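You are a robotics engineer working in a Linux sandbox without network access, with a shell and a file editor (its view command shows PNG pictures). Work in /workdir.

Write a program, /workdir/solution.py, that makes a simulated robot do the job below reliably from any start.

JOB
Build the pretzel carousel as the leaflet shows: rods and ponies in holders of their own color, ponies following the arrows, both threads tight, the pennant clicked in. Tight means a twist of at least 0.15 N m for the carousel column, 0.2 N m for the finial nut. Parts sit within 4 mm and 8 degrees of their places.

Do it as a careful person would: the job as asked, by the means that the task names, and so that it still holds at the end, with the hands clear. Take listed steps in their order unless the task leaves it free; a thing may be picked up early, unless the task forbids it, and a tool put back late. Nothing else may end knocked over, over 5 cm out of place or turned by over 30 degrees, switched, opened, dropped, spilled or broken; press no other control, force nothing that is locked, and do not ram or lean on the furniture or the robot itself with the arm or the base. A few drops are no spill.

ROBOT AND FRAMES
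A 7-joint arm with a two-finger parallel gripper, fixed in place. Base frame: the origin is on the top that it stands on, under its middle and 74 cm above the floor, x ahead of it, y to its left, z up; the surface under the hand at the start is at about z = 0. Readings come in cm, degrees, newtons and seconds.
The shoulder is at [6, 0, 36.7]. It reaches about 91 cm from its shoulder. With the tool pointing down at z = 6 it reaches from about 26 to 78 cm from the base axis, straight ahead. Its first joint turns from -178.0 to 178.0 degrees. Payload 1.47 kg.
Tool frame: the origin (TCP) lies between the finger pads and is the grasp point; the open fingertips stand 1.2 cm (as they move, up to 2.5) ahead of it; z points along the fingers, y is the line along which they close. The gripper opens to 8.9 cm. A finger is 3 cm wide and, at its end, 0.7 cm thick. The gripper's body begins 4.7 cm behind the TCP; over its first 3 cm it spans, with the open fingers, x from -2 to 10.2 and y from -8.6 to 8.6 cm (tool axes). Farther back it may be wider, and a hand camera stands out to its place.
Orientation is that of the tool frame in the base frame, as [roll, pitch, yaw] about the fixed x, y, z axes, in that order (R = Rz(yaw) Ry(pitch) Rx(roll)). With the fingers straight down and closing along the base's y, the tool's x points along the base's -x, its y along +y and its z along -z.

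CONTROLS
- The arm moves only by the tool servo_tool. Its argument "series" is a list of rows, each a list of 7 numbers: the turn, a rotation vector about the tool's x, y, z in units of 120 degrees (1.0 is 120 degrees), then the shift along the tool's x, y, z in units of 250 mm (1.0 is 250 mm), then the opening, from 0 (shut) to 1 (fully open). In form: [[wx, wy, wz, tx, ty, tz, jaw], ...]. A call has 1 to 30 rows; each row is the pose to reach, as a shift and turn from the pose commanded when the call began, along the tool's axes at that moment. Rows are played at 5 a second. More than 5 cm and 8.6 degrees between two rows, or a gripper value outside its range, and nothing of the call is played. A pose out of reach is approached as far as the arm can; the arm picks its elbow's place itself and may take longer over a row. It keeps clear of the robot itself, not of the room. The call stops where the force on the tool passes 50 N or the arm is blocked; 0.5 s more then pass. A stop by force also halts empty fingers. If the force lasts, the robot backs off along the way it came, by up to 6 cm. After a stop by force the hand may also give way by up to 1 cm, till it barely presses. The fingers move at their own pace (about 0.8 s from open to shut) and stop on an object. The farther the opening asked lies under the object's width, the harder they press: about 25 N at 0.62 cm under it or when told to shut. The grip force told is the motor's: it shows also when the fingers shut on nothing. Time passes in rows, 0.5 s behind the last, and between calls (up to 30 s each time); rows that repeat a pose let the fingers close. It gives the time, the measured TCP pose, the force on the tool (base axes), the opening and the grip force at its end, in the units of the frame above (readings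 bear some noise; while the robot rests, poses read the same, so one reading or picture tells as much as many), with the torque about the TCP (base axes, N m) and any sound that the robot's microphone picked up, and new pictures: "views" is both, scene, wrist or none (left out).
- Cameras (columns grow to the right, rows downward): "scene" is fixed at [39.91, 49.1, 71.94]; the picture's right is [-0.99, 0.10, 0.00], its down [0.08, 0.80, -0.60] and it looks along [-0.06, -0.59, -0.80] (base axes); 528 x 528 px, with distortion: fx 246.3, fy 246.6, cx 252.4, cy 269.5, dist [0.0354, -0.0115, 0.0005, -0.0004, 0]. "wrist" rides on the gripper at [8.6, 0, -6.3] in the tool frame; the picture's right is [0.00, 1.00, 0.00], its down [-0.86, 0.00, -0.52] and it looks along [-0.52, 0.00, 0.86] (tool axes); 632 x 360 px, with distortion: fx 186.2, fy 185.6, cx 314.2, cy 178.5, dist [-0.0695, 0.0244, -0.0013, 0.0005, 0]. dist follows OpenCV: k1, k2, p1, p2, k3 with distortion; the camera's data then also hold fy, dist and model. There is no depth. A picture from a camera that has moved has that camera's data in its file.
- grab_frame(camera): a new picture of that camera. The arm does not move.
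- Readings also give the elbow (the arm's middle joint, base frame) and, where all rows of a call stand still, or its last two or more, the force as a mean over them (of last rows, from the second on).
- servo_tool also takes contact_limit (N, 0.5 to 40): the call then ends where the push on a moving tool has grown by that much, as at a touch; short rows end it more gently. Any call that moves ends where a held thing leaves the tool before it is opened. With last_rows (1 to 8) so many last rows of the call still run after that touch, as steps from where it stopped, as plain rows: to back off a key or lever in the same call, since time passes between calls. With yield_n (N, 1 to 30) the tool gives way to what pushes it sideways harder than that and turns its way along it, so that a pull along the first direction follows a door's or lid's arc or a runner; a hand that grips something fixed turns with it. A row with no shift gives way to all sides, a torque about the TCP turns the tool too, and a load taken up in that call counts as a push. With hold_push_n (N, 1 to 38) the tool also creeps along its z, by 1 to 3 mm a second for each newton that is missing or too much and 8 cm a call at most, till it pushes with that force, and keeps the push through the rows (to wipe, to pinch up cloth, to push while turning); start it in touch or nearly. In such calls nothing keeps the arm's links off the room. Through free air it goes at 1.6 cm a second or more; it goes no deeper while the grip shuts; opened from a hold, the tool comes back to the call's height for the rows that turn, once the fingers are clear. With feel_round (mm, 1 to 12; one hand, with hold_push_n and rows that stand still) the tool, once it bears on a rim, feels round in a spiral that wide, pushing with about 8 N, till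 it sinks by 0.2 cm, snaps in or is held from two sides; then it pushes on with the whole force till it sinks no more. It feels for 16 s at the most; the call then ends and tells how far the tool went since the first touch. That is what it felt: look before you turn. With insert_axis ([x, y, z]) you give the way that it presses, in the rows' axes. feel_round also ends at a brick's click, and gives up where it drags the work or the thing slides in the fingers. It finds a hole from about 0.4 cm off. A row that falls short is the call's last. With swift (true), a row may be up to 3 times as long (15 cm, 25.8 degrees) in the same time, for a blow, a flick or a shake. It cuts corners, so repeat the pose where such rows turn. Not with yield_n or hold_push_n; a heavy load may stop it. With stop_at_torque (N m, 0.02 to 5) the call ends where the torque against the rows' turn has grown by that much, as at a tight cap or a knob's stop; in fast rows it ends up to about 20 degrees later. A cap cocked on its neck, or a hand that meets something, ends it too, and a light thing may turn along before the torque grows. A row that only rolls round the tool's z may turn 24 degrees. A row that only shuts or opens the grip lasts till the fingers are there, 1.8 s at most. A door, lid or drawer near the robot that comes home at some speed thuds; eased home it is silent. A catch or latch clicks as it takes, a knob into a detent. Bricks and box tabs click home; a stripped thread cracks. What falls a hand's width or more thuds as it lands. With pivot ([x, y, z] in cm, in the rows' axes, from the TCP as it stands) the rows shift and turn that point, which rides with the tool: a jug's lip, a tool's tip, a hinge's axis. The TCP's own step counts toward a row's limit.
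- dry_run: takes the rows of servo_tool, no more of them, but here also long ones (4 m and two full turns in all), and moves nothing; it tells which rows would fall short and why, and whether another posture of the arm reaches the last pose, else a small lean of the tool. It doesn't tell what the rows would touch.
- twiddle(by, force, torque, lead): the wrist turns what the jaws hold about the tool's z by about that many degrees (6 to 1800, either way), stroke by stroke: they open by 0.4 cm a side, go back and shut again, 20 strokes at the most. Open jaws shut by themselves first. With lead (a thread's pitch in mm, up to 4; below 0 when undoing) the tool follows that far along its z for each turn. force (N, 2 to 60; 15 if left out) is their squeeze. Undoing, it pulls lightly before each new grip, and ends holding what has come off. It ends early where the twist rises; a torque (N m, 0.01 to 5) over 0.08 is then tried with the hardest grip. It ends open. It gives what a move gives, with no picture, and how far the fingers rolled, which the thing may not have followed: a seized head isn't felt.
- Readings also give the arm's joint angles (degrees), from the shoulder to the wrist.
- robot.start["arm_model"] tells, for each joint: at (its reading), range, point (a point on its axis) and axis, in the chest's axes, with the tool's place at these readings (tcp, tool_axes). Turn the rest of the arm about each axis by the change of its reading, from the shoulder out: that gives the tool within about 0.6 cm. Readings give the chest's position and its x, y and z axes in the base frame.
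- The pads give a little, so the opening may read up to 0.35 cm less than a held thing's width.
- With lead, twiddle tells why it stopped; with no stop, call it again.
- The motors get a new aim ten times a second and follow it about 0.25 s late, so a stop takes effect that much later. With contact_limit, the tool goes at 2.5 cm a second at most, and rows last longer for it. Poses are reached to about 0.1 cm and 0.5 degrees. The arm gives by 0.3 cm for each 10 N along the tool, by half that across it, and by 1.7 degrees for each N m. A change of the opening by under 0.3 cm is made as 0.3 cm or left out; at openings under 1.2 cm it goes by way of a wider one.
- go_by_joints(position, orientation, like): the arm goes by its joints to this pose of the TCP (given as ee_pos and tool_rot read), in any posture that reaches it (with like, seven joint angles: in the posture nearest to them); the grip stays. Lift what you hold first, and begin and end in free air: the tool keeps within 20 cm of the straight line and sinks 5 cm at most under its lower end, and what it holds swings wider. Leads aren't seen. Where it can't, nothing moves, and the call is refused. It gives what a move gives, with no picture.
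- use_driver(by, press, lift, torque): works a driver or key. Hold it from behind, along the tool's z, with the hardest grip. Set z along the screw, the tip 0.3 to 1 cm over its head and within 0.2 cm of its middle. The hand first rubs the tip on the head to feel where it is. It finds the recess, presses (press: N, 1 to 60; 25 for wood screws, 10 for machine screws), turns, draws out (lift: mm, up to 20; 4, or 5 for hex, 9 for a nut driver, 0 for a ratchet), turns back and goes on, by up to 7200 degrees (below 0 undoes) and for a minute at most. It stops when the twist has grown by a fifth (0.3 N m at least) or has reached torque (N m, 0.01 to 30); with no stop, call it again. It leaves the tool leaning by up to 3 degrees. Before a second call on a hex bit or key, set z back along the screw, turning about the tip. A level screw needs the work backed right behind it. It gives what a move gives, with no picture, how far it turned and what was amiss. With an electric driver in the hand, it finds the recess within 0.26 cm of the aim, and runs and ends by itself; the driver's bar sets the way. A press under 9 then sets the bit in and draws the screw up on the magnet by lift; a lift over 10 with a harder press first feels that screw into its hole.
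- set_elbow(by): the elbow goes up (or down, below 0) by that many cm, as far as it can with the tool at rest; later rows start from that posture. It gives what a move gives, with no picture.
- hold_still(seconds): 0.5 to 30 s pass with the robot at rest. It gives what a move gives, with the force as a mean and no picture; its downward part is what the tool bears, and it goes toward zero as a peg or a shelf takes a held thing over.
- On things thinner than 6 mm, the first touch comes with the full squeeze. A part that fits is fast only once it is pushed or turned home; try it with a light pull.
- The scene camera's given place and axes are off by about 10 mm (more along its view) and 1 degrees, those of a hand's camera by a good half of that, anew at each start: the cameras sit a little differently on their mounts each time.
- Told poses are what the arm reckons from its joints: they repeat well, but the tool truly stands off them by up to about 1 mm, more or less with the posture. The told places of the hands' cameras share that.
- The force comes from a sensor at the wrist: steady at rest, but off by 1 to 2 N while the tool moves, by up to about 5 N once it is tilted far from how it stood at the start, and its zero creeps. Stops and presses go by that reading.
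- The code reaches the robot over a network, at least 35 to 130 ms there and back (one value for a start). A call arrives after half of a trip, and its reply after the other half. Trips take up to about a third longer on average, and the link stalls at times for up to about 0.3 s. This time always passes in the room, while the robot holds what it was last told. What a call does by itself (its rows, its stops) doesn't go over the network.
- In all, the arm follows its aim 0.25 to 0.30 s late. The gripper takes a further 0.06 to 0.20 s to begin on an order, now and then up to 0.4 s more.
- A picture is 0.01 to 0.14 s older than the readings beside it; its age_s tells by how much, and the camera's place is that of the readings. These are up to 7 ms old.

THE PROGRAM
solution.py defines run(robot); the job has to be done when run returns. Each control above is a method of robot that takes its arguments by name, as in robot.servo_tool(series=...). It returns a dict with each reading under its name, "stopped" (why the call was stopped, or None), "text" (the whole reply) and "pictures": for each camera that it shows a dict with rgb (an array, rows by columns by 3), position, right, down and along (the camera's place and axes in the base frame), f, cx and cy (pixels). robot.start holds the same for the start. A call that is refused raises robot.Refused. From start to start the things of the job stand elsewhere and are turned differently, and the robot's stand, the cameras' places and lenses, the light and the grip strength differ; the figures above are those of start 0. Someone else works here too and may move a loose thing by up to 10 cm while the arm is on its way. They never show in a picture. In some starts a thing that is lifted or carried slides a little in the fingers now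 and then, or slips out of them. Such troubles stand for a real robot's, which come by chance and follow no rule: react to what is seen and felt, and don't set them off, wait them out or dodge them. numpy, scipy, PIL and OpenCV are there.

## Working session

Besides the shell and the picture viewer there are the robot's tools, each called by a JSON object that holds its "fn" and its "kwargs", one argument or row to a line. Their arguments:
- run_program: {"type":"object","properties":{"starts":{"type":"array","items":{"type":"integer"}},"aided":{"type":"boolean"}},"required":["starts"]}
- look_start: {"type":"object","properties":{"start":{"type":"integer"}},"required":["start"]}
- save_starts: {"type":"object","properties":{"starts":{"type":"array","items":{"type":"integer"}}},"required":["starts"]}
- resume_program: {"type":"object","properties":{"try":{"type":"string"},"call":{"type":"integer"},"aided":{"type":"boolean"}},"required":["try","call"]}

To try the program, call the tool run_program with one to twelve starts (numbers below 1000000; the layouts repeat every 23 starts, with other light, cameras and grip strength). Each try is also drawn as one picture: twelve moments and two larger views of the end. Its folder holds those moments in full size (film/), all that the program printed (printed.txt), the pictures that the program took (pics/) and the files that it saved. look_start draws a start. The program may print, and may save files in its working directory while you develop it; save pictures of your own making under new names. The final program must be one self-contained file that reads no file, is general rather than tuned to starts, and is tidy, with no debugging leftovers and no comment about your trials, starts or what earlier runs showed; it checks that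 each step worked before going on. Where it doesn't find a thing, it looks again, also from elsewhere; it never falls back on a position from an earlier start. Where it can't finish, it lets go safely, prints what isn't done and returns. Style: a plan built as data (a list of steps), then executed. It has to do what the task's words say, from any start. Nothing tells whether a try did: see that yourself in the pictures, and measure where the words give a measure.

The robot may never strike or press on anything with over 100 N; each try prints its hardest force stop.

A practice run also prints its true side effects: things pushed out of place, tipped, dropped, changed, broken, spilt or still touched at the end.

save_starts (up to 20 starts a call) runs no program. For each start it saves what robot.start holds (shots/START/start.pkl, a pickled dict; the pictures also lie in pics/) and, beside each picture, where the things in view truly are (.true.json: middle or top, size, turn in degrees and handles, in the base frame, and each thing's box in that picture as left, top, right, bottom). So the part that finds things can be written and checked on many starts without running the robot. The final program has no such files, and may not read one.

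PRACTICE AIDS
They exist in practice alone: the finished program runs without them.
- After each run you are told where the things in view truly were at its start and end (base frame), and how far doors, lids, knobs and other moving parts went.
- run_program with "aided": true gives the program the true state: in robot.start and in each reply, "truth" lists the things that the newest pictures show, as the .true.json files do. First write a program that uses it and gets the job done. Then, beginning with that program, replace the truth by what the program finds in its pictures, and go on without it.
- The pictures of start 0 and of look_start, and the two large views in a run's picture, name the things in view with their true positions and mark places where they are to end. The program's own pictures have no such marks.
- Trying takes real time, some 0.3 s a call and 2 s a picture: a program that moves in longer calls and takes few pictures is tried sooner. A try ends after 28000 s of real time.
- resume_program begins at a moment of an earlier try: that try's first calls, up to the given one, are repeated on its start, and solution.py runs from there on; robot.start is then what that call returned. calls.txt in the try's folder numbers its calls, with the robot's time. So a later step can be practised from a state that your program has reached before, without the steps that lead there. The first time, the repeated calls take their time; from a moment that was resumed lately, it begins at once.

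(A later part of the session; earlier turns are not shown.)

{"fn": "run_program", "kwargs": {
  "starts": [1173,1174,1175,1176,1177,1178,1179,1180,1181,1182,1183,1184]
}}

```text
start 1173: the program ran to its end; ended at 1455 s after 744 calls; force stops 0; side effects: none; picture: runs/084_start1173/film.png
truly, at the start (base frame, cm): carousel base middle [22.5, -6.1, 2.1], turned 90.0 degrees; rod guide middle [32.3, 11.3, 1.0], turned -90.0 degrees; pink pretzel rod middle [18.5, -21.2, 7.4], turned 89.0 degrees; white pretzel rod middle [29.9, -21.4, 7.4], turned 89.0 degrees; pink pretzel rod middle [22.3, -21.3, 7.4], turned 89.0 degrees; white pretzel rod middle [33.7, -21.5, 7.4], turned 89.0 degrees; pink pretzel rod middle [26.1, -21.3, 7.4], turned 89.0 degrees; white pretzel rod middle [37.5, -21.5, 7.4], turned 89.0 degrees; blue pony middle [18.1, -31.3, 4.0], turned -118.0 degrees; yellow pony middle [23.4, -34.1, 4.0], turned -118.0 degrees; purple pony middle [28.7, -36.9, 4.0], turned -118.0 degrees; blue pony middle [14.0, -38.9, 4.0], turned -118.0 degrees; yellow pony middle [19.3, -41.7, 4.0], turned -118.0 degrees; purple pony middle [24.6, -44.5, 4.0], turned -118.0 degrees; striped canopy middle [48.8, 32.1, 2.9], turned 166.0 degrees; carousel column middle [13.6, 35.5, 1.1], turned -161.0 degrees
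truly, at the end (base frame, cm): carousel base middle [-1.1, -33.2, 2.1], turned 108.0 degrees; pink pretzel rod middle [2.7, -32.0, 8.8], turned 93.0 degrees; white pretzel rod middle [-0.3, -29.3, 8.8], turned 107.0 degrees; white pretzel rod middle [1.9, -35.9, 8.8], turned 18.0 degrees; blue pony middle [1.1, -40.3, 5.6], turned 17.0 degrees; yellow pony middle [6.1, -34.9, 5.6], turned 77.0 degrees; blue pony middle [-3.3, -26.2, 5.6], turned -163.0 degrees; purple pony middle [3.8, -27.8, 5.6], turned 138.0 degrees; striped canopy middle [-1.1, -33.2, 15.9], turned -108.0 degrees; carousel column middle [-1.1, -33.2, 11.2], turned 97.0 degrees; finial nut middle [-1.1, -33.2, 20.2], turned -137.0 degrees; pennant middle [-1.7, -31.7, 22.7], turned 111.0 degrees; rod holder middle [25.9, -21.3, 1.5], turned -91.0 degrees; pony board middle [21.2, -38.3, 1.1], turned -118.0 degrees; peg block middle [20.0, 11.5, 1.2], turned -90.0 degrees; leaflet middle [52.4, -12.0, 13.3], turned -90.0 degrees
done: make room round the base
done: screw on the column
done: seat the rod guide
done: seat the white rod
done: seat the white rod
done: seat the white rod
done: seat the pink rod
done: seat the pink rod
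done: seat the pink rod
done: seat the yellow pony
done: seat the purple pony
done: seat the purple pony
done: seat the blue pony
done: seat the yellow pony
done: seat the blue pony
done: look over the base
done: seat the canopy
done: screw on the finial nut
done: click in the pennant
done: look over the base

start 1174: the program ran to its end; ended at 1613 s after 840 calls; force stops 0; side effects: none; picture: runs/084_start1174/film.png
truly, at the start (base frame, cm): carousel base middle [43.0, 6.9, 2.1], turned -141.0 degrees; rod guide middle [60.6, 15.7, 1.0], turned -141.0 degrees; pink pretzel rod middle [25.3, 1.3, 7.4], turned 40.0 degrees; white pretzel rod middle [32.6, -7.4, 7.4], turned 40.0 degrees; pink pretzel rod middle [27.7, -1.6, 7.4], turned 40.0 degrees; white pretzel rod middle [35.0, -10.4, 7.4], turned 40.0 degrees; pink pretzel rod middle [30.2, -4.5, 7.4], turned 40.0 degrees; white pretzel rod middle [37.4, -13.3, 7.4], turned 40.0 degrees; blue pony middle [26.7, -18.1, 4.0], turned -153.0 degrees; yellow pony middle [29.4, -23.5, 4.0], turned -153.0 degrees; purple pony middle [32.2, -28.8, 4.0], turned -153.0 degrees; blue pony middle [19.0, -22.0, 4.0], turned -153.0 degrees; yellow pony middle [21.8, -27.4, 4.0], turned -153.0 degrees; purple pony middle [24.5, -32.7, 4.0], turned -153.0 degrees; striped canopy middle [84.3, 20.9, 2.9], turned 115.0 degrees; carousel column middle [48.9, 32.4, 1.1], turned 15.0 degrees
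truly, at the end (base frame, cm): carousel base middle [42.9, 6.9, 2.1], turned -141.0 degrees; blue pony middle [37.1, 2.3, 5.6], turned -52.0 degrees; yellow pony middle [41.8, 14.2, 5.6], turned -171.0 degrees; purple pony middle [36.1, 9.6, 5.6], turned -112.0 degrees; yellow pony middle [44.0, -0.4, 5.6], turned 8.0 degrees; purple pony middle [49.8, 4.2, 5.6], turned 69.0 degrees; striped canopy middle [43.0, 6.8, 15.9], turned 159.0 degrees; finial nut middle [42.9, 6.9, 20.2], turned 158.0 degrees; pennant middle [42.7, 8.5, 22.7], turned 100.0 degrees; rod holder middle [30.1, -4.4, 1.5], turned -140.0 degrees; peg block middle [49.6, 23.1, 1.2], turned -118.0 degrees
done: make room round the base
done: screw on the column
done: seat the rod guide
done: seat the white rod
done: seat the white rod
done: seat the white rod
done: seat the pink rod
done: seat the pink rod
done: seat the pink rod
done: seat the purple pony
done: seat the purple pony
done: seat the yellow pony
seat the yellow pony: the arm was stopped on its way: the held thing left the tool; the commanded pose is now the measured one
seat the yellow pony: things don't stand as planned
done: seat the yellow pony
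done: seat the blue pony
done: seat the blue pony
done: look over the base
done: seat the canopy
done: screw on the finial nut
done: click in the pennant
done: look over the base

start 1175: the program ran to its end; ended at 1617 s after 796 calls; force stops 0; side effects: none; picture: runs/084_start1175/film.png
truly, at the start (base frame, cm): carousel base middle [25.0, 28.5, 2.1], turned 0.0 degrees; rod guide middle [6.9, 35.1, 1.0], turned 116.0 degrees; pink pretzel rod middle [41.4, 18.6, 7.4], turned -176.0 degrees; white pretzel rod middle [40.5, 30.0, 7.4], turned -176.0 degrees; pink pretzel rod middle [41.1, 22.4, 7.4], turned -176.0 degrees; white pretzel rod middle [40.2, 33.8, 7.4], turned -176.0 degrees; pink pretzel rod middle [40.8, 26.2, 7.4], turned -176.0 degrees; white pretzel rod middle [39.9, 37.6, 7.4], turned -176.0 degrees; blue pony middle [50.9, 27.3, 4.0], turned -9.0 degrees; yellow pony middle [51.8, 33.2, 4.0], turned -9.0 degrees; purple pony middle [52.7, 39.1, 4.0], turned -9.0 degrees; blue pony middle [59.4, 26.0, 4.0], turned -9.0 degrees; yellow pony middle [60.3, 31.9, 4.0], turned -9.0 degrees; purple pony middle [61.2, 37.9, 4.0], turned -9.0 degrees; striped canopy middle [-19.2, 39.5, 2.9], turned -39.0 degrees; carousel column middle [18.4, 40.5, 1.1], turned -2.0 degrees
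truly, at the end (base frame, cm): carousel base middle [28.5, 25.4, 2.1], turned -2.0 degrees; white pretzel rod middle [24.9, 23.5, 8.8], turned -121.0 degrees; white pretzel rod middle [28.6, 29.4, 8.8], turned 119.0 degrees; blue pony middle [21.1, 25.7, 5.6], turned -92.0 degrees; yellow pony middle [24.5, 19.1, 5.6], turned -32.0 degrees; yellow pony middle [32.4, 31.7, 5.6], turned 148.0 degrees; purple pony middle [25.0, 32.0, 5.6], turned -152.0 degrees; striped canopy middle [28.5, 25.4, 15.9], turned -57.0 degrees; finial nut middle [28.5, 25.4, 20.2], turned 41.0 degrees; pennant middle [28.0, 23.9, 22.7], turned -107.0 degrees; peg block middle [8.5, 20.0, 1.2], turned 0.0 degrees; leaflet middle [26.9, 55.5, 13.3], turned -1.0 degrees; rod holder middle [40.8, 26.0, 1.5], turned 4.0 degrees
done: make room round the base
screw on the column: the base is not where it was
done: make room round the base
done: screw on the column
done: seat the rod guide
done: seat the white rod
done: seat the pink rod
done: seat the white rod
done: seat the pink rod
done: seat the pink rod
done: seat the white rod
done: seat the blue pony
done: seat the yellow pony
done: seat the blue pony
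done: seat the purple pony
done: seat the yellow pony
done: seat the purple pony
done: look over the base
done: seat the canopy
done: screw on the finial nut
click in the pennant: the pennant has missed its hole
done: make room round the base
click in the pennant: the pennant has missed its hole
done: make room round the base
done: click in the pennant
done: look over the base

start 1176: the program ran to its end; ended at 1267 s after 613 calls; force stops 0; side effects: none; picture: runs/084_start1176/film.png
truly, at the start (base frame, cm): carousel base middle [18.7, -35.5, 2.1], turned 94.0 degrees; rod guide middle [17.3, -52.6, 1.0], turned 88.0 degrees; pink pretzel rod middle [34.5, -18.8, 7.4], turned -86.0 degrees; white pretzel rod middle [23.1, -19.7, 7.4], turned -86.0 degrees; pink pretzel rod middle [30.7, -19.1, 7.4], turned -86.0 degrees; white pretzel rod middle [19.3, -19.9, 7.4], turned -86.0 degrees; pink pretzel rod middle [26.9, -19.4, 7.4], turned -86.0 degrees; white pretzel rod middle [15.6, -20.2, 7.4], turned -86.0 degrees; blue pony middle [29.3, -1.7, 4.0], turned 99.0 degrees; yellow pony middle [23.4, -2.7, 4.0], turned 99.0 degrees; purple pony middle [17.5, -3.7, 4.0], turned 99.0 degrees; blue pony middle [27.9, 6.8, 4.0], turned 99.0 degrees; yellow pony middle [22.0, 5.8, 4.0], turned 99.0 degrees; purple pony middle [16.1, 4.8, 4.0], turned 99.0 degrees; striped canopy middle [29.1, -73.4, 2.9], turned -151.0 degrees; carousel column middle [33.7, -43.2, 1.1], turned -177.0 degrees
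truly, at the end (base frame, cm): carousel base middle [18.7, -35.6, 2.1], turned 94.0 degrees; pink pretzel rod middle [16.6, -32.2, 8.8], turned -146.0 degrees; pink pretzel rod middle [22.7, -35.4, 8.8], turned 4.0 degrees; white pretzel rod middle [20.6, -32.0, 8.8], turned -26.0 degrees; blue pony middle [18.3, -28.2, 5.6], turned -177.0 degrees; yellow pony middle [12.1, -32.2, 5.6], turned -116.0 degrees; yellow pony middle [25.4, -38.8, 5.6], turned 63.0 degrees; purple pony middle [24.9, -31.5, 5.6], turned 123.0 degrees; striped canopy middle [18.7, -35.6, 15.9], turned -149.0 degrees; carousel column middle [18.7, -35.6, 11.2], turned -9.0 degrees; finial nut middle [18.7, -35.6, 20.2], turned -99.0 degrees; pennant middle [18.6, -33.9, 22.7], turned 93.0 degrees; rod holder middle [27.1, -19.4, 1.5], turned 94.0 degrees; pony board middle [22.7, 1.7, 1.1], turned 99.0 degrees; leaflet middle [-4.8, -36.1, 13.3], turned 85.0 degrees; peg block middle [30.0, -51.5, 1.2], turned 90.0 degrees
done: make room round the base
done: screw on the column
done: seat the rod guide
done: seat the pink rod
done: seat the pink rod
done: seat the pink rod
done: seat the white rod
done: seat the white rod
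done: seat the white rod
done: seat the blue pony
done: seat the blue pony
done: seat the yellow pony
done: seat the yellow pony
done: seat the purple pony
done: seat the purple pony
done: look over the base
done: seat the canopy
done: screw on the finial nut
done: click in the pennant
done: look over the base

start 1177: the program ran to its end; ended at 1567 s after 823 calls; force stops 0; side effects: none; picture: runs/084_start1177/film.png
truly, at the start (base frame, cm): carousel base middle [35.2, -26.1, 2.1], turned 180.0 degrees; rod guide middle [56.5, -33.5, 1.0], turned -167.0 degrees; pink pretzel rod middle [18.9, -21.5, 7.4], turned 4.0 degrees; white pretzel rod middle [19.7, -32.9, 7.4], turned 4.0 degrees; pink pretzel rod middle [19.1, -25.3, 7.4], turned 4.0 degrees; white pretzel rod middle [20.0, -36.7, 7.4], turned 4.0 degrees; pink pretzel rod middle [19.4, -29.1, 7.4], turned 4.0 degrees; white pretzel rod middle [20.2, -40.5, 7.4], turned 4.0 degrees; blue pony middle [9.3, -20.2, 4.0], turned 178.0 degrees; yellow pony middle [9.1, -26.2, 4.0], turned 178.0 degrees; purple pony middle [8.9, -32.2, 4.0], turned 178.0 degrees; blue pony middle [0.7, -20.0, 4.0], turned 178.0 degrees; yellow pony middle [0.5, -26.0, 4.0], turned 178.0 degrees; purple pony middle [0.3, -32.0, 4.0], turned 178.0 degrees; striped canopy middle [79.6, -41.2, 2.9], turned -129.0 degrees; carousel column middle [74.1, -20.9, 1.1], turned -106.0 degrees
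truly, at the end (base frame, cm): carousel base middle [35.2, -26.0, 2.1], turned 180.0 degrees; blue pony middle [27.8, -26.0, 5.6], turned -91.0 degrees; yellow pony middle [31.4, -32.4, 5.6], turned -30.0 degrees; purple pony middle [38.9, -32.4, 5.6], turned 30.0 degrees; purple pony middle [31.5, -19.6, 5.6], turned -150.0 degrees; striped canopy middle [35.2, -26.1, 15.9], turned -134.0 degrees; finial nut middle [35.2, -26.0, 20.2], turned 13.0 degrees; pennant middle [36.8, -26.1, 22.7], turned -2.0 degrees; rod holder middle [19.4, -29.0, 1.5], turned -176.0 degrees; peg block middle [51.5, -20.0, 1.2], turned -180.0 degrees; pony board middle [4.2, -25.9, 1.1], turned 178.0 degrees
done: make room round the base
done: screw on the column
done: seat the rod guide
done: seat the white rod
done: seat the white rod
done: seat the white rod
done: seat the pink rod
done: seat the pink rod
done: seat the pink rod
done: seat the purple pony
done: seat the purple pony
done: seat the yellow pony
done: seat the yellow pony
done: seat the blue pony
done: seat the blue pony
done: look over the base
done: seat the canopy
done: screw on the finial nut
done: click in the pennant
done: look over the base

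start 1178: the program ran to its end; ended at 1477 s after 724 calls; force stops 0; side effects: none; picture: runs/084_start1178/film.png
truly, at the start (base frame, cm): carousel base middle [31.0, 34.9, 2.1], turned -82.0 degrees; rod guide middle [31.9, 55.8, 1.0], turned -104.0 degrees; pink pretzel rod middle [21.3, 16.5, 7.4], turned 95.0 degrees; white pretzel rod middle [32.7, 17.5, 7.4], turned 95.0 degrees; pink pretzel rod middle [25.1, 16.8, 7.4], turned 95.0 degrees; white pretzel rod middle [36.5, 17.8, 7.4], turned 95.0 degrees; pink pretzel rod middle [28.9, 17.1, 7.4], turned 95.0 degrees; white pretzel rod middle [40.3, 18.1, 7.4], turned 95.0 degrees; blue pony middle [25.3, 4.6, 4.0], turned -101.0 degrees; yellow pony middle [31.2, 3.5, 4.0], turned -101.0 degrees; purple pony middle [37.1, 2.3, 4.0], turned -101.0 degrees; blue pony middle [23.7, -3.8, 4.0], turned -101.0 degrees; yellow pony middle [29.6, -5.0, 4.0], turned -101.0 degrees; purple pony middle [35.4, -6.1, 4.0], turned -101.0 degrees; striped canopy middle [35.6, 76.8, 2.9], turned -144.0 degrees; carousel column middle [13.1, 37.9, 1.1], turned 40.0 degrees
truly, at the end (base frame, cm): carousel base middle [31.0, 34.9, 2.1], turned -82.0 degrees; white pretzel rod middle [29.5, 31.1, 8.8], turned 98.0 degrees; pink pretzel rod middle [27.1, 34.3, 8.8], turned -142.0 degrees; blue pony middle [30.0, 42.2, 5.6], turned -172.0 degrees; yellow pony middle [24.1, 37.6, 5.6], turned -113.0 degrees; purple pony middle [25.2, 30.3, 5.6], turned -52.0 degrees; blue pony middle [32.1, 27.5, 5.6], turned 8.0 degrees; striped canopy middle [31.0, 34.9, 15.9], turned -124.0 degrees; carousel column middle [31.0, 34.9, 11.2], turned -26.0 degrees; finial nut middle [31.0, 34.9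, 20.2], turned -103.0 degrees; pennant middle [29.5, 35.5, 22.7], turned 156.0 degrees; rod holder middle [28.8, 17.1, 1.5], turned -85.0 degrees; peg block middle [20.0, 51.5, 1.2], turned -90.0 degrees; leaflet middle [54.8, 30.6, 13.3], turned -88.0 degrees; pony board middle [30.3, -0.9, 1.1], turned -101.0 degrees
done: make room round the base
done: screw on the column
done: seat the rod guide
done: seat the white rod
done: seat the white rod
done: seat the white rod
done: seat the pink rod
done: seat the pink rod
done: seat the pink rod
done: seat the purple pony
done: seat the purple pony
done: seat the yellow pony
done: seat the yellow pony
done: seat the blue pony
done: seat the blue pony
done: look over the base
done: seat the canopy
done: screw on the finial nut
done: click in the pennant
done: look over the base

start 1179: the program ran to its end; ended at 1469 s after 659 calls; force stops 0; side effects: none; picture: runs/084_start1179/film.png
truly, at the start (base frame, cm): carousel base middle [26.4, -17.1, 2.1], turned 179.0 degrees; rod guide middle [32.5, 6.6, 1.0], turned -67.0 degrees; pink pretzel rod middle [23.5, -34.7, 7.4], turned 90.0 degrees; white pretzel rod middle [34.9, -34.6, 7.4], turned 90.0 degrees; pink pretzel rod middle [27.3, -34.7, 7.4], turned 90.0 degrees; white pretzel rod middle [38.7, -34.6, 7.4], turned 90.0 degrees; pink pretzel rod middle [31.1, -34.6, 7.4], turned 90.0 degrees; white pretzel rod middle [42.5, -34.6, 7.4], turned 90.0 degrees; blue pony middle [26.3, -42.8, 4.0], turned -97.0 degrees; yellow pony middle [32.2, -43.5, 4.0], turned -97.0 degrees; purple pony middle [38.2, -44.3, 4.0], turned -97.0 degrees; blue pony middle [25.2, -51.3, 4.0], turned -97.0 degrees; yellow pony middle [31.1,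 -52.1, 4.0], turned -97.0 degrees; purple pony middle [37.1, -52.8, 4.0], turned -97.0 degrees; striped canopy middle [38.9, 27.8, 2.9], turned 102.0 degrees; carousel column middle [8.4, -22.1, 1.1], turned 97.0 degrees
truly, at the end (base frame, cm): carousel base middle [6.0, -49.0, 2.1], turned -178.0 degrees; purple pony middle [2.2, -42.7, 5.6], turned -149.0 degrees; blue pony middle [13.4, -48.8, 5.6], turned 91.0 degrees; yellow pony middle [9.6, -42.5, 5.6], turned 152.0 degrees; purple pony middle [9.9, -55.3, 5.6], turned 31.0 degrees; striped canopy middle [6.0, -49.0, 15.9], turned -163.0 degrees; finial nut middle [6.0, -49.0, 20.2], turned 107.0 degrees; pennant middle [4.8, -47.9, 22.7], turned 138.0 degrees; rod holder middle [30.8, -34.6, 1.5], turned -90.0 degrees; pony board middle [31.6, -48.1, 1.1], turned -97.0 degrees
make room round the base: the base is not where it was
done: make room round the base
done: screw on the column
done: seat the rod guide
done: seat the white rod
done: seat the pink rod
done: seat the white rod
done: seat the pink rod
done: seat the white rod
done: seat the pink rod
done: seat the blue pony
done: seat the yellow pony
done: seat the blue pony
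done: seat the purple pony
done: seat the yellow pony
done: seat the purple pony
done: look over the base
done: seat the canopy
done: screw on the finial nut
done: click in the pennant
done: look over the base

start 1180: the program ran to its end; ended at 1271 s after 619 calls; force stops 0; side effects: none; picture: runs/084_start1180/film.png
truly, at the start (base frame, cm): carousel base middle [16.8, -34.4, 2.1], turned 7.0 degrees; rod guide middle [42.3, -56.3, 1.0], turned -80.0 degrees; pink pretzel rod middle [28.9, -18.4, 7.4], turned -92.0 degrees; white pretzel rod middle [17.5, -18.0, 7.4], turned -92.0 degrees; pink pretzel rod middle [25.1, -18.2, 7.4], turned -92.0 degrees; white pretzel rod middle [13.7, -17.9, 7.4], turned -92.0 degrees; pink pretzel rod middle [21.3, -18.1, 7.4], turned -92.0 degrees; white pretzel rod middle [9.9, -17.8, 7.4], turned -92.0 degrees; blue pony middle [30.9, -5.8, 4.0], turned 63.0 degrees; yellow pony middle [25.6, -3.1, 4.0], turned 63.0 degrees; purple pony middle [20.2, -0.4, 4.0], turned 63.0 degrees; blue pony middle [34.8, 1.9, 4.0], turned 63.0 degrees; yellow pony middle [29.4, 4.6, 4.0], turned 63.0 degrees; purple pony middle [24.1, 7.3, 4.0], turned 63.0 degrees; striped canopy middle [2.6, -74.1, 2.9], turned 168.0 degrees; carousel column middle [41.6, -33.3, 1.1], turned -7.0 degrees
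truly, at the end (base frame, cm): carousel base middle [16.7, -34.4, 2.1], turned 7.0 degrees; white pretzel rod middle [20.4, -35.9, 8.8], turned -23.0 degrees; pink pretzel rod middle [19.9, -31.9, 8.8], turned -68.0 degrees; white pretzel rod middle [16.2, -30.4, 8.8], turned -38.0 degrees; blue pony middle [24.1, -33.5, 5.6], turned 97.0 degrees; yellow pony middle [19.7, -27.6, 5.6], turned 157.0 degrees; purple pony middle [21.2, -40.3, 5.6], turned 36.0 degrees; blue pony middle [9.4, -35.2, 5.6], turned -84.0 degrees; yellow pony middle [13.9, -41.2, 5.6], turned -24.0 degrees; purple pony middle [12.2, -28.5, 5.6], turned -143.0 degrees; striped canopy middle [16.7, -34.4, 15.9], turned -165.0 degrees; carousel column middle [16.7, -34.4, 11.2], turned -91.0 degrees; finial nut middle [16.7, -34.4, 20.2], turned -76.0 degrees; pennant middle [15.7, -33.1, 22.7], turned 128.0 degrees; rod holder middle [21.4, -18.1, 1.5], turned 88.0 degrees; pony board middle [27.6, 1.0, 1.1], turned 64.0 degrees
done: make room round the base
done: screw on the column
done: seat the rod guide
done: seat the pink rod
done: seat the pink rod
done: seat the pink rod
done: seat the white rod
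done: seat the white rod
done: seat the white rod
done: seat the blue pony
done: seat the blue pony
done: seat the yellow pony
done: seat the yellow pony
done: seat the purple pony
done: seat the purple pony
done: look over the base
done: seat the canopy
done: screw on the finial nut
done: click in the pennant
done: look over the base

start 1181: the program ran to its end; ended at 1444 s after 676 calls; force stops 0; side effects: none; picture: runs/084_start1181/film.png
truly, at the start (base frame, cm): carousel base middle [40.6, 23.7, 2.1], turned 2.0 degrees; rod guide middle [20.6, 27.4, 1.0], turned -7.0 degrees; pink pretzel rod middle [58.8, 12.0, 7.4], turned -178.0 degrees; white pretzel rod middle [58.3, 23.4, 7.4], turned -178.0 degrees; pink pretzel rod middle [58.6, 15.8, 7.4], turned -178.0 degrees; white pretzel rod middle [58.2, 27.2, 7.4], turned -178.0 degrees; pink pretzel rod middle [58.5, 19.6, 7.4], turned -178.0 degrees; white pretzel rod middle [58.1, 31.0, 7.4], turned -178.0 degrees; blue pony middle [69.5, 20.4, 4.0], turned 12.0 degrees; yellow pony middle [68.3, 26.3, 4.0], turned 12.0 degrees; purple pony middle [67.1, 32.1, 4.0], turned 12.0 degrees; blue pony middle [77.9, 22.1, 4.0], turned 12.0 degrees; yellow pony middle [76.7, 28.0, 4.0], turned 12.0 degrees; purple pony middle [75.5, 33.9, 4.0], turned 12.0 degrees; striped canopy middle [-3.0, 30.9, 2.9], turned 59.0 degrees; carousel column middle [35.8, 4.2, 1.1], turned -31.0 degrees
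truly, at the end (base frame, cm): carousel base middle [40.6, 23.7, 2.1], turned 2.0 degrees; rod guide middle [40.6, 23.7, 11.4], turned 2.0 degrees; pink pretzel rod middle [43.9, 25.8, 8.8], turned 92.0 degrees; white pretzel rod middle [40.4, 27.7, 8.8], turned 137.0 degrees; pink pretzel rod middle [37.1, 25.6, 8.8], turned -178.0 degrees; white pretzel rod middle [37.2, 21.5, 8.8], turned -148.0 degrees; white pretzel rod middle [44.1, 21.8, 8.8], turned 122.0 degrees; blue pony middle [48.0, 23.9, 5.6], turned 91.0 degrees; yellow pony middle [44.1, 30.2, 5.6], turned 152.0 degrees; purple pony middle [36.7, 30.1, 5.6], turned -149.0 degrees; blue pony middle [33.2, 23.5, 5.6], turned -89.0 degrees; yellow pony middle [82.2, 38.1, 0.4], turned -175.0 degrees; striped canopy middle [-3.0, 30.9, 2.9], turned 59.0 degrees; carousel column middle [40.6, 23.7, 11.2], turned -9.0 degrees; finial nut middle [21.9, 37.7, 1.4], turned 174.0 degrees; pennant middle [60.8, 7.8, 3.3], turned 2.0 degrees
done: make room round the base
screw on the column: the column is not where it was
done: screw on the column
seat the rod guide: the rod guide is not where it was
done: seat the rod guide
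done: seat the pink rod
done: seat the pink rod
done: seat the pink rod
done: seat the white rod
done: seat the white rod
done: seat the white rod
done: seat the blue pony
done: seat the yellow pony
done: seat the purple pony
done: seat the blue pony
seat the yellow pony: the arm was stopped on its way: the held thing left the tool; the commanded pose is now the measured one
seat the yellow pony: no grip serves for the yellow pony
done: seat the purple pony
seat the yellow pony: no grip serves for the yellow pony
seat the yellow pony: no grip serves for the yellow pony
seat the yellow pony: no grip serves for the yellow pony
seat the yellow pony: no grip serves for the yellow pony
seat the yellow pony: no grip serves for the yellow pony
seat the yellow pony: no grip serves for the yellow pony
seat the yellow pony: no grip serves for the yellow pony
seat the yellow pony: no grip serves for the yellow pony
seat the yellow pony: no grip serves for the yellow pony
seat the yellow pony: no grip serves for the yellow pony
not done: seat the yellow pony
not done: look over the base
not done: seat the canopy
not done: screw on the finial nut
not done: click in the pennant
not done: look over the base

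start 1182: the program ran to its end; ended at 1312 s after 638 calls; force stops 0; side effects: none; picture: runs/084_start1182/film.png
truly, at the start (base frame, cm): carousel base middle [34.1, -28.9, 2.1], turned -172.0 degrees; rod guide middle [53.3, -36.8, 1.0], turned 161.0 degrees; pink pretzel rod middle [17.8, -19.0, 7.4], turned 5.0 degrees; white pretzel rod middle [18.7, -30.4, 7.4], turned 5.0 degrees; pink pretzel rod middle [18.1, -22.8, 7.4], turned 5.0 degrees; white pretzel rod middle [19.0, -34.2, 7.4], turned 5.0 degrees; pink pretzel rod middle [18.4, -26.6, 7.4], turned 5.0 degrees; white pretzel rod middle [19.3, -38.0, 7.4], turned 5.0 degrees; blue pony middle [9.6, -37.4, 4.0], turned -179.0 degrees; yellow pony middle [9.7, -43.4, 4.0], turned -179.0 degrees; purple pony middle [9.8, -49.4, 4.0], turned -179.0 degrees; blue pony middle [1.0, -37.6, 4.0], turned -179.0 degrees; yellow pony middle [1.1, -43.6, 4.0], turned -179.0 degrees; purple pony middle [1.2, -49.6, 4.0], turned -179.0 degrees; striped canopy middle [74.8, -31.8, 2.9], turned 129.0 degrees; carousel column middle [33.4, -16.8, 1.1], turned -23.0 degrees
truly, at the end (base frame, cm): carousel base middle [34.1, -28.9, 2.1], turned -172.0 degrees; yellow pony middle [31.4, -35.8, 5.6], turned -22.0 degrees; purple pony middle [29.6, -23.0, 5.6], turned -142.0 degrees; yellow pony middle [36.9, -22.1, 5.6], turned 157.0 degrees; purple pony middle [38.7, -34.7, 5.6], turned 37.0 degrees; striped canopy middle [34.1, -28.9, 15.9], turned 128.0 degrees; finial nut middle [34.1, -28.9, 20.2], turned 157.0 degrees; pennant middle [35.8, -28.6, 22.7], turned 10.0 degrees; rod holder middle [18.4, -26.4, 1.5], turned -175.0 degrees; peg block middle [51.5, -20.0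, 1.2], turned -180.0 degrees
done: make room round the base
done: screw on the column
done: seat the rod guide
done: seat the white rod
done: seat the white rod
done: seat the white rod
done: seat the pink rod
done: seat the pink rod
done: seat the pink rod
done: seat the yellow pony
done: seat the yellow pony
done: seat the purple pony
done: seat the purple pony
done: seat the blue pony
done: seat the blue pony
done: look over the base
done: seat the canopy
done: screw on the finial nut
click in the pennant: things don't stand as planned
done: click in the pennant
done: look over the base

start 1183: the program ran to its end; ended at 1479 s after 754 calls; force stops 0; side effects: none; picture: runs/084_start1183/film.png
truly, at the start (base frame, cm): carousel base middle [40.6, 25.6, 2.1], turned 102.0 degrees; rod guide middle [20.7, 25.9, 1.0], turned 85.0 degrees; pink pretzel rod middle [57.7, 11.5, 7.4], turned -175.0 degrees; white pretzel rod middle [56.7, 22.9, 7.4], turned -175.0 degrees; pink pretzel rod middle [57.3, 15.3, 7.4], turned -175.0 degrees; white pretzel rod middle [56.4, 26.6, 7.4], turned -175.0 degrees; pink pretzel rod middle [57.0, 19.1, 7.4], turned -175.0 degrees; white pretzel rod middle [56.0, 30.4, 7.4], turned -175.0 degrees; blue pony middle [69.7, 17.2, 4.0], turned 14.0 degrees; yellow pony middle [68.2, 23.1, 4.0], turned 14.0 degrees; purple pony middle [66.7, 28.9, 4.0], turned 14.0 degrees; blue pony middle [78.1, 19.4, 4.0], turned 14.0 degrees; yellow pony middle [76.6, 25.2, 4.0], turned 14.0 degrees; purple pony middle [75.1, 31.0, 4.0], turned 14.0 degrees; striped canopy middle [1.9, 35.7, 2.9], turned -87.0 degrees; carousel column middle [32.5, 8.3, 1.1], turned 84.0 degrees
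truly, at the end (base frame, cm): carousel base middle [40.6, 25.6, 2.1], turned 102.0 degrees; blue pony middle [39.1, 32.8, 5.6], turned -169.0 degrees; yellow pony middle [33.6, 27.9, 5.6], turned -109.0 degrees; purple pony middle [46.2, 30.5, 5.6], turned 131.0 degrees; purple pony middle [35.1, 20.7, 5.6], turned -49.0 degrees; striped canopy middle [40.6, 25.5, 15.9], turned -69.0 degrees; finial nut middle [40.6, 25.6, 20.2], turned -86.0 degrees; pennant middle [41.8, 26.7, 22.7], turned 42.0 degrees; peg block middle [23.5, 15.0, 1.2], turned 0.0 degrees; leaflet middle [47.5, 50.6, 13.3], turned 2.0 degrees
done: make room round the base
done: screw on the column
done: seat the rod guide
done: seat the pink rod
done: seat the pink rod
done: seat the pink rod
done: seat the white rod
done: seat the white rod
done: seat the white rod
done: seat the blue pony
done: seat the yellow pony
done: seat the purple pony
done: seat the blue pony
done: seat the yellow pony
done: seat the purple pony
done: look over the base
done: seat the canopy
done: screw on the finial nut
done: click in the pennant
done: look over the base

start 1184: the program ran to its end; ended at 1716 s after 899 calls; force stops 0; side effects: none; picture: runs/084_start1184/film.png
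truly, at the start (base frame, cm): carousel base middle [40.7, -6.8, 2.1], turned 36.0 degrees; rod guide middle [55.1, 6.8, 1.0], turned -149.0 degrees; pink pretzel rod middle [21.1, -9.7, 7.4], turned 40.0 degrees; white pretzel rod middle [28.4, -18.5, 7.4], turned 40.0 degrees; pink pretzel rod middle [23.5, -12.6, 7.4], turned 40.0 degrees; white pretzel rod middle [30.8, -21.4, 7.4], turned 40.0 degrees; pink pretzel rod middle [26.0, -15.6, 7.4], turned 40.0 degrees; white pretzel rod middle [33.3, -24.3, 7.4], turned 40.0 degrees; blue pony middle [5.4, -20.0, 4.0], turned -100.0 degrees; yellow pony middle [11.3, -21.0, 4.0], turned -100.0 degrees; purple pony middle [17.2, -22.0, 4.0], turned -100.0 degrees; blue pony middle [4.0, -28.4, 4.0], turned -100.0 degrees; yellow pony middle [9.9, -29.5, 4.0], turned -100.0 degrees; purple pony middle [15.8, -30.5, 4.0], turned -100.0 degrees; striped canopy middle [73.1, 22.0, 2.9], turned 5.0 degrees; carousel column middle [50.5, 28.3, 1.1], turned -100.0 degrees
truly, at the end (base frame, cm): carousel base middle [42.8, -5.1, 2.1], turned 36.0 degrees; pink pretzel rod middle [44.5, -1.4, 8.8], turned 62.0 degrees; white pretzel rod middle [40.5, -1.9, 8.8], turned 133.0 degrees; blue pony middle [48.7, -0.7, 5.6], turned 126.0 degrees; yellow pony middle [42.0, 2.3, 5.6], turned -174.0 degrees; purple pony middle [36.0, -2.1, 5.6], turned -114.0 degrees; striped canopy middle [42.8, -5.2, 15.9], turned 36.0 degrees; carousel column middle [42.8, -5.1, 11.2], turned 29.0 degrees; finial nut middle [42.8, -5.1, 20.2], turned 149.0 degrees; pennant middle [42.7, -3.5, 22.7], turned 95.0 degrees; peg block middle [43.5, 15.2, 1.2], turned -135.0 degrees; rod holder middle [25.9, -15.5, 1.5], turned -140.0 degrees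; leaflet middle [58.3, -21.0, 13.3], turned -134.0 degrees
done: make room round the base
done: screw on the column
done: seat the rod guide
done: seat the white rod
done: seat the white rod
done: seat the white rod
done: seat the pink rod
done: seat the pink rod
seat the pink rod: the pink rod is not where it was
done: seat the pink rod
seat the purple pony: things don't stand as planned
done: seat the purple pony
done: seat the yellow pony
done: seat the blue pony
seat the purple pony: the purple pony doesn't go in
done: make room round the base
done: seat the purple pony
done: seat the yellow pony
done: seat the blue pony
done: look over the base
done: seat the canopy
screw on the finial nut: the finial nut is not where it was
done: screw on the finial nut
done: click in the pennant
done: look over the base
```

```bash
cd /workdir && python3 t_last.py runs/084_start* && grep -il "warning" runs/084_start*/printed.txt; cat t_last.py
```

```text
# the last six wrist pictures (pony flanks) of tries -> v/a.png
import sys,glob
from PIL import Image,ImageDraw
ds=sys.argv[1:]; W,H,Z=104,104,1.8
M=Image.new('RGB',(int(6*W*Z),int(len(ds)*H*Z)))
for r,d in enumerate(ds):
    fs=sorted(glob.glob(d+'/pics/*_wrist.png'),key=lambda f:int(f.split('/')[-1].split('_')[0]))[-6:]
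    for c,f in enumerate(fs):
        im=Image.open(f).convert('RGB').crop((316-W//2,180-H//2,316+W//2,180+H//2)).resize((int(W*Z),int(H*Z)),Image.LANCZOS).rotate(180)
        ImageDraw.Draw(im).text((3,3),d[-4:],fill=(255,0,0)); M.paste(im,(int(c*W*Z),int(r*H*Z)))
M.save('v/a.png')
```

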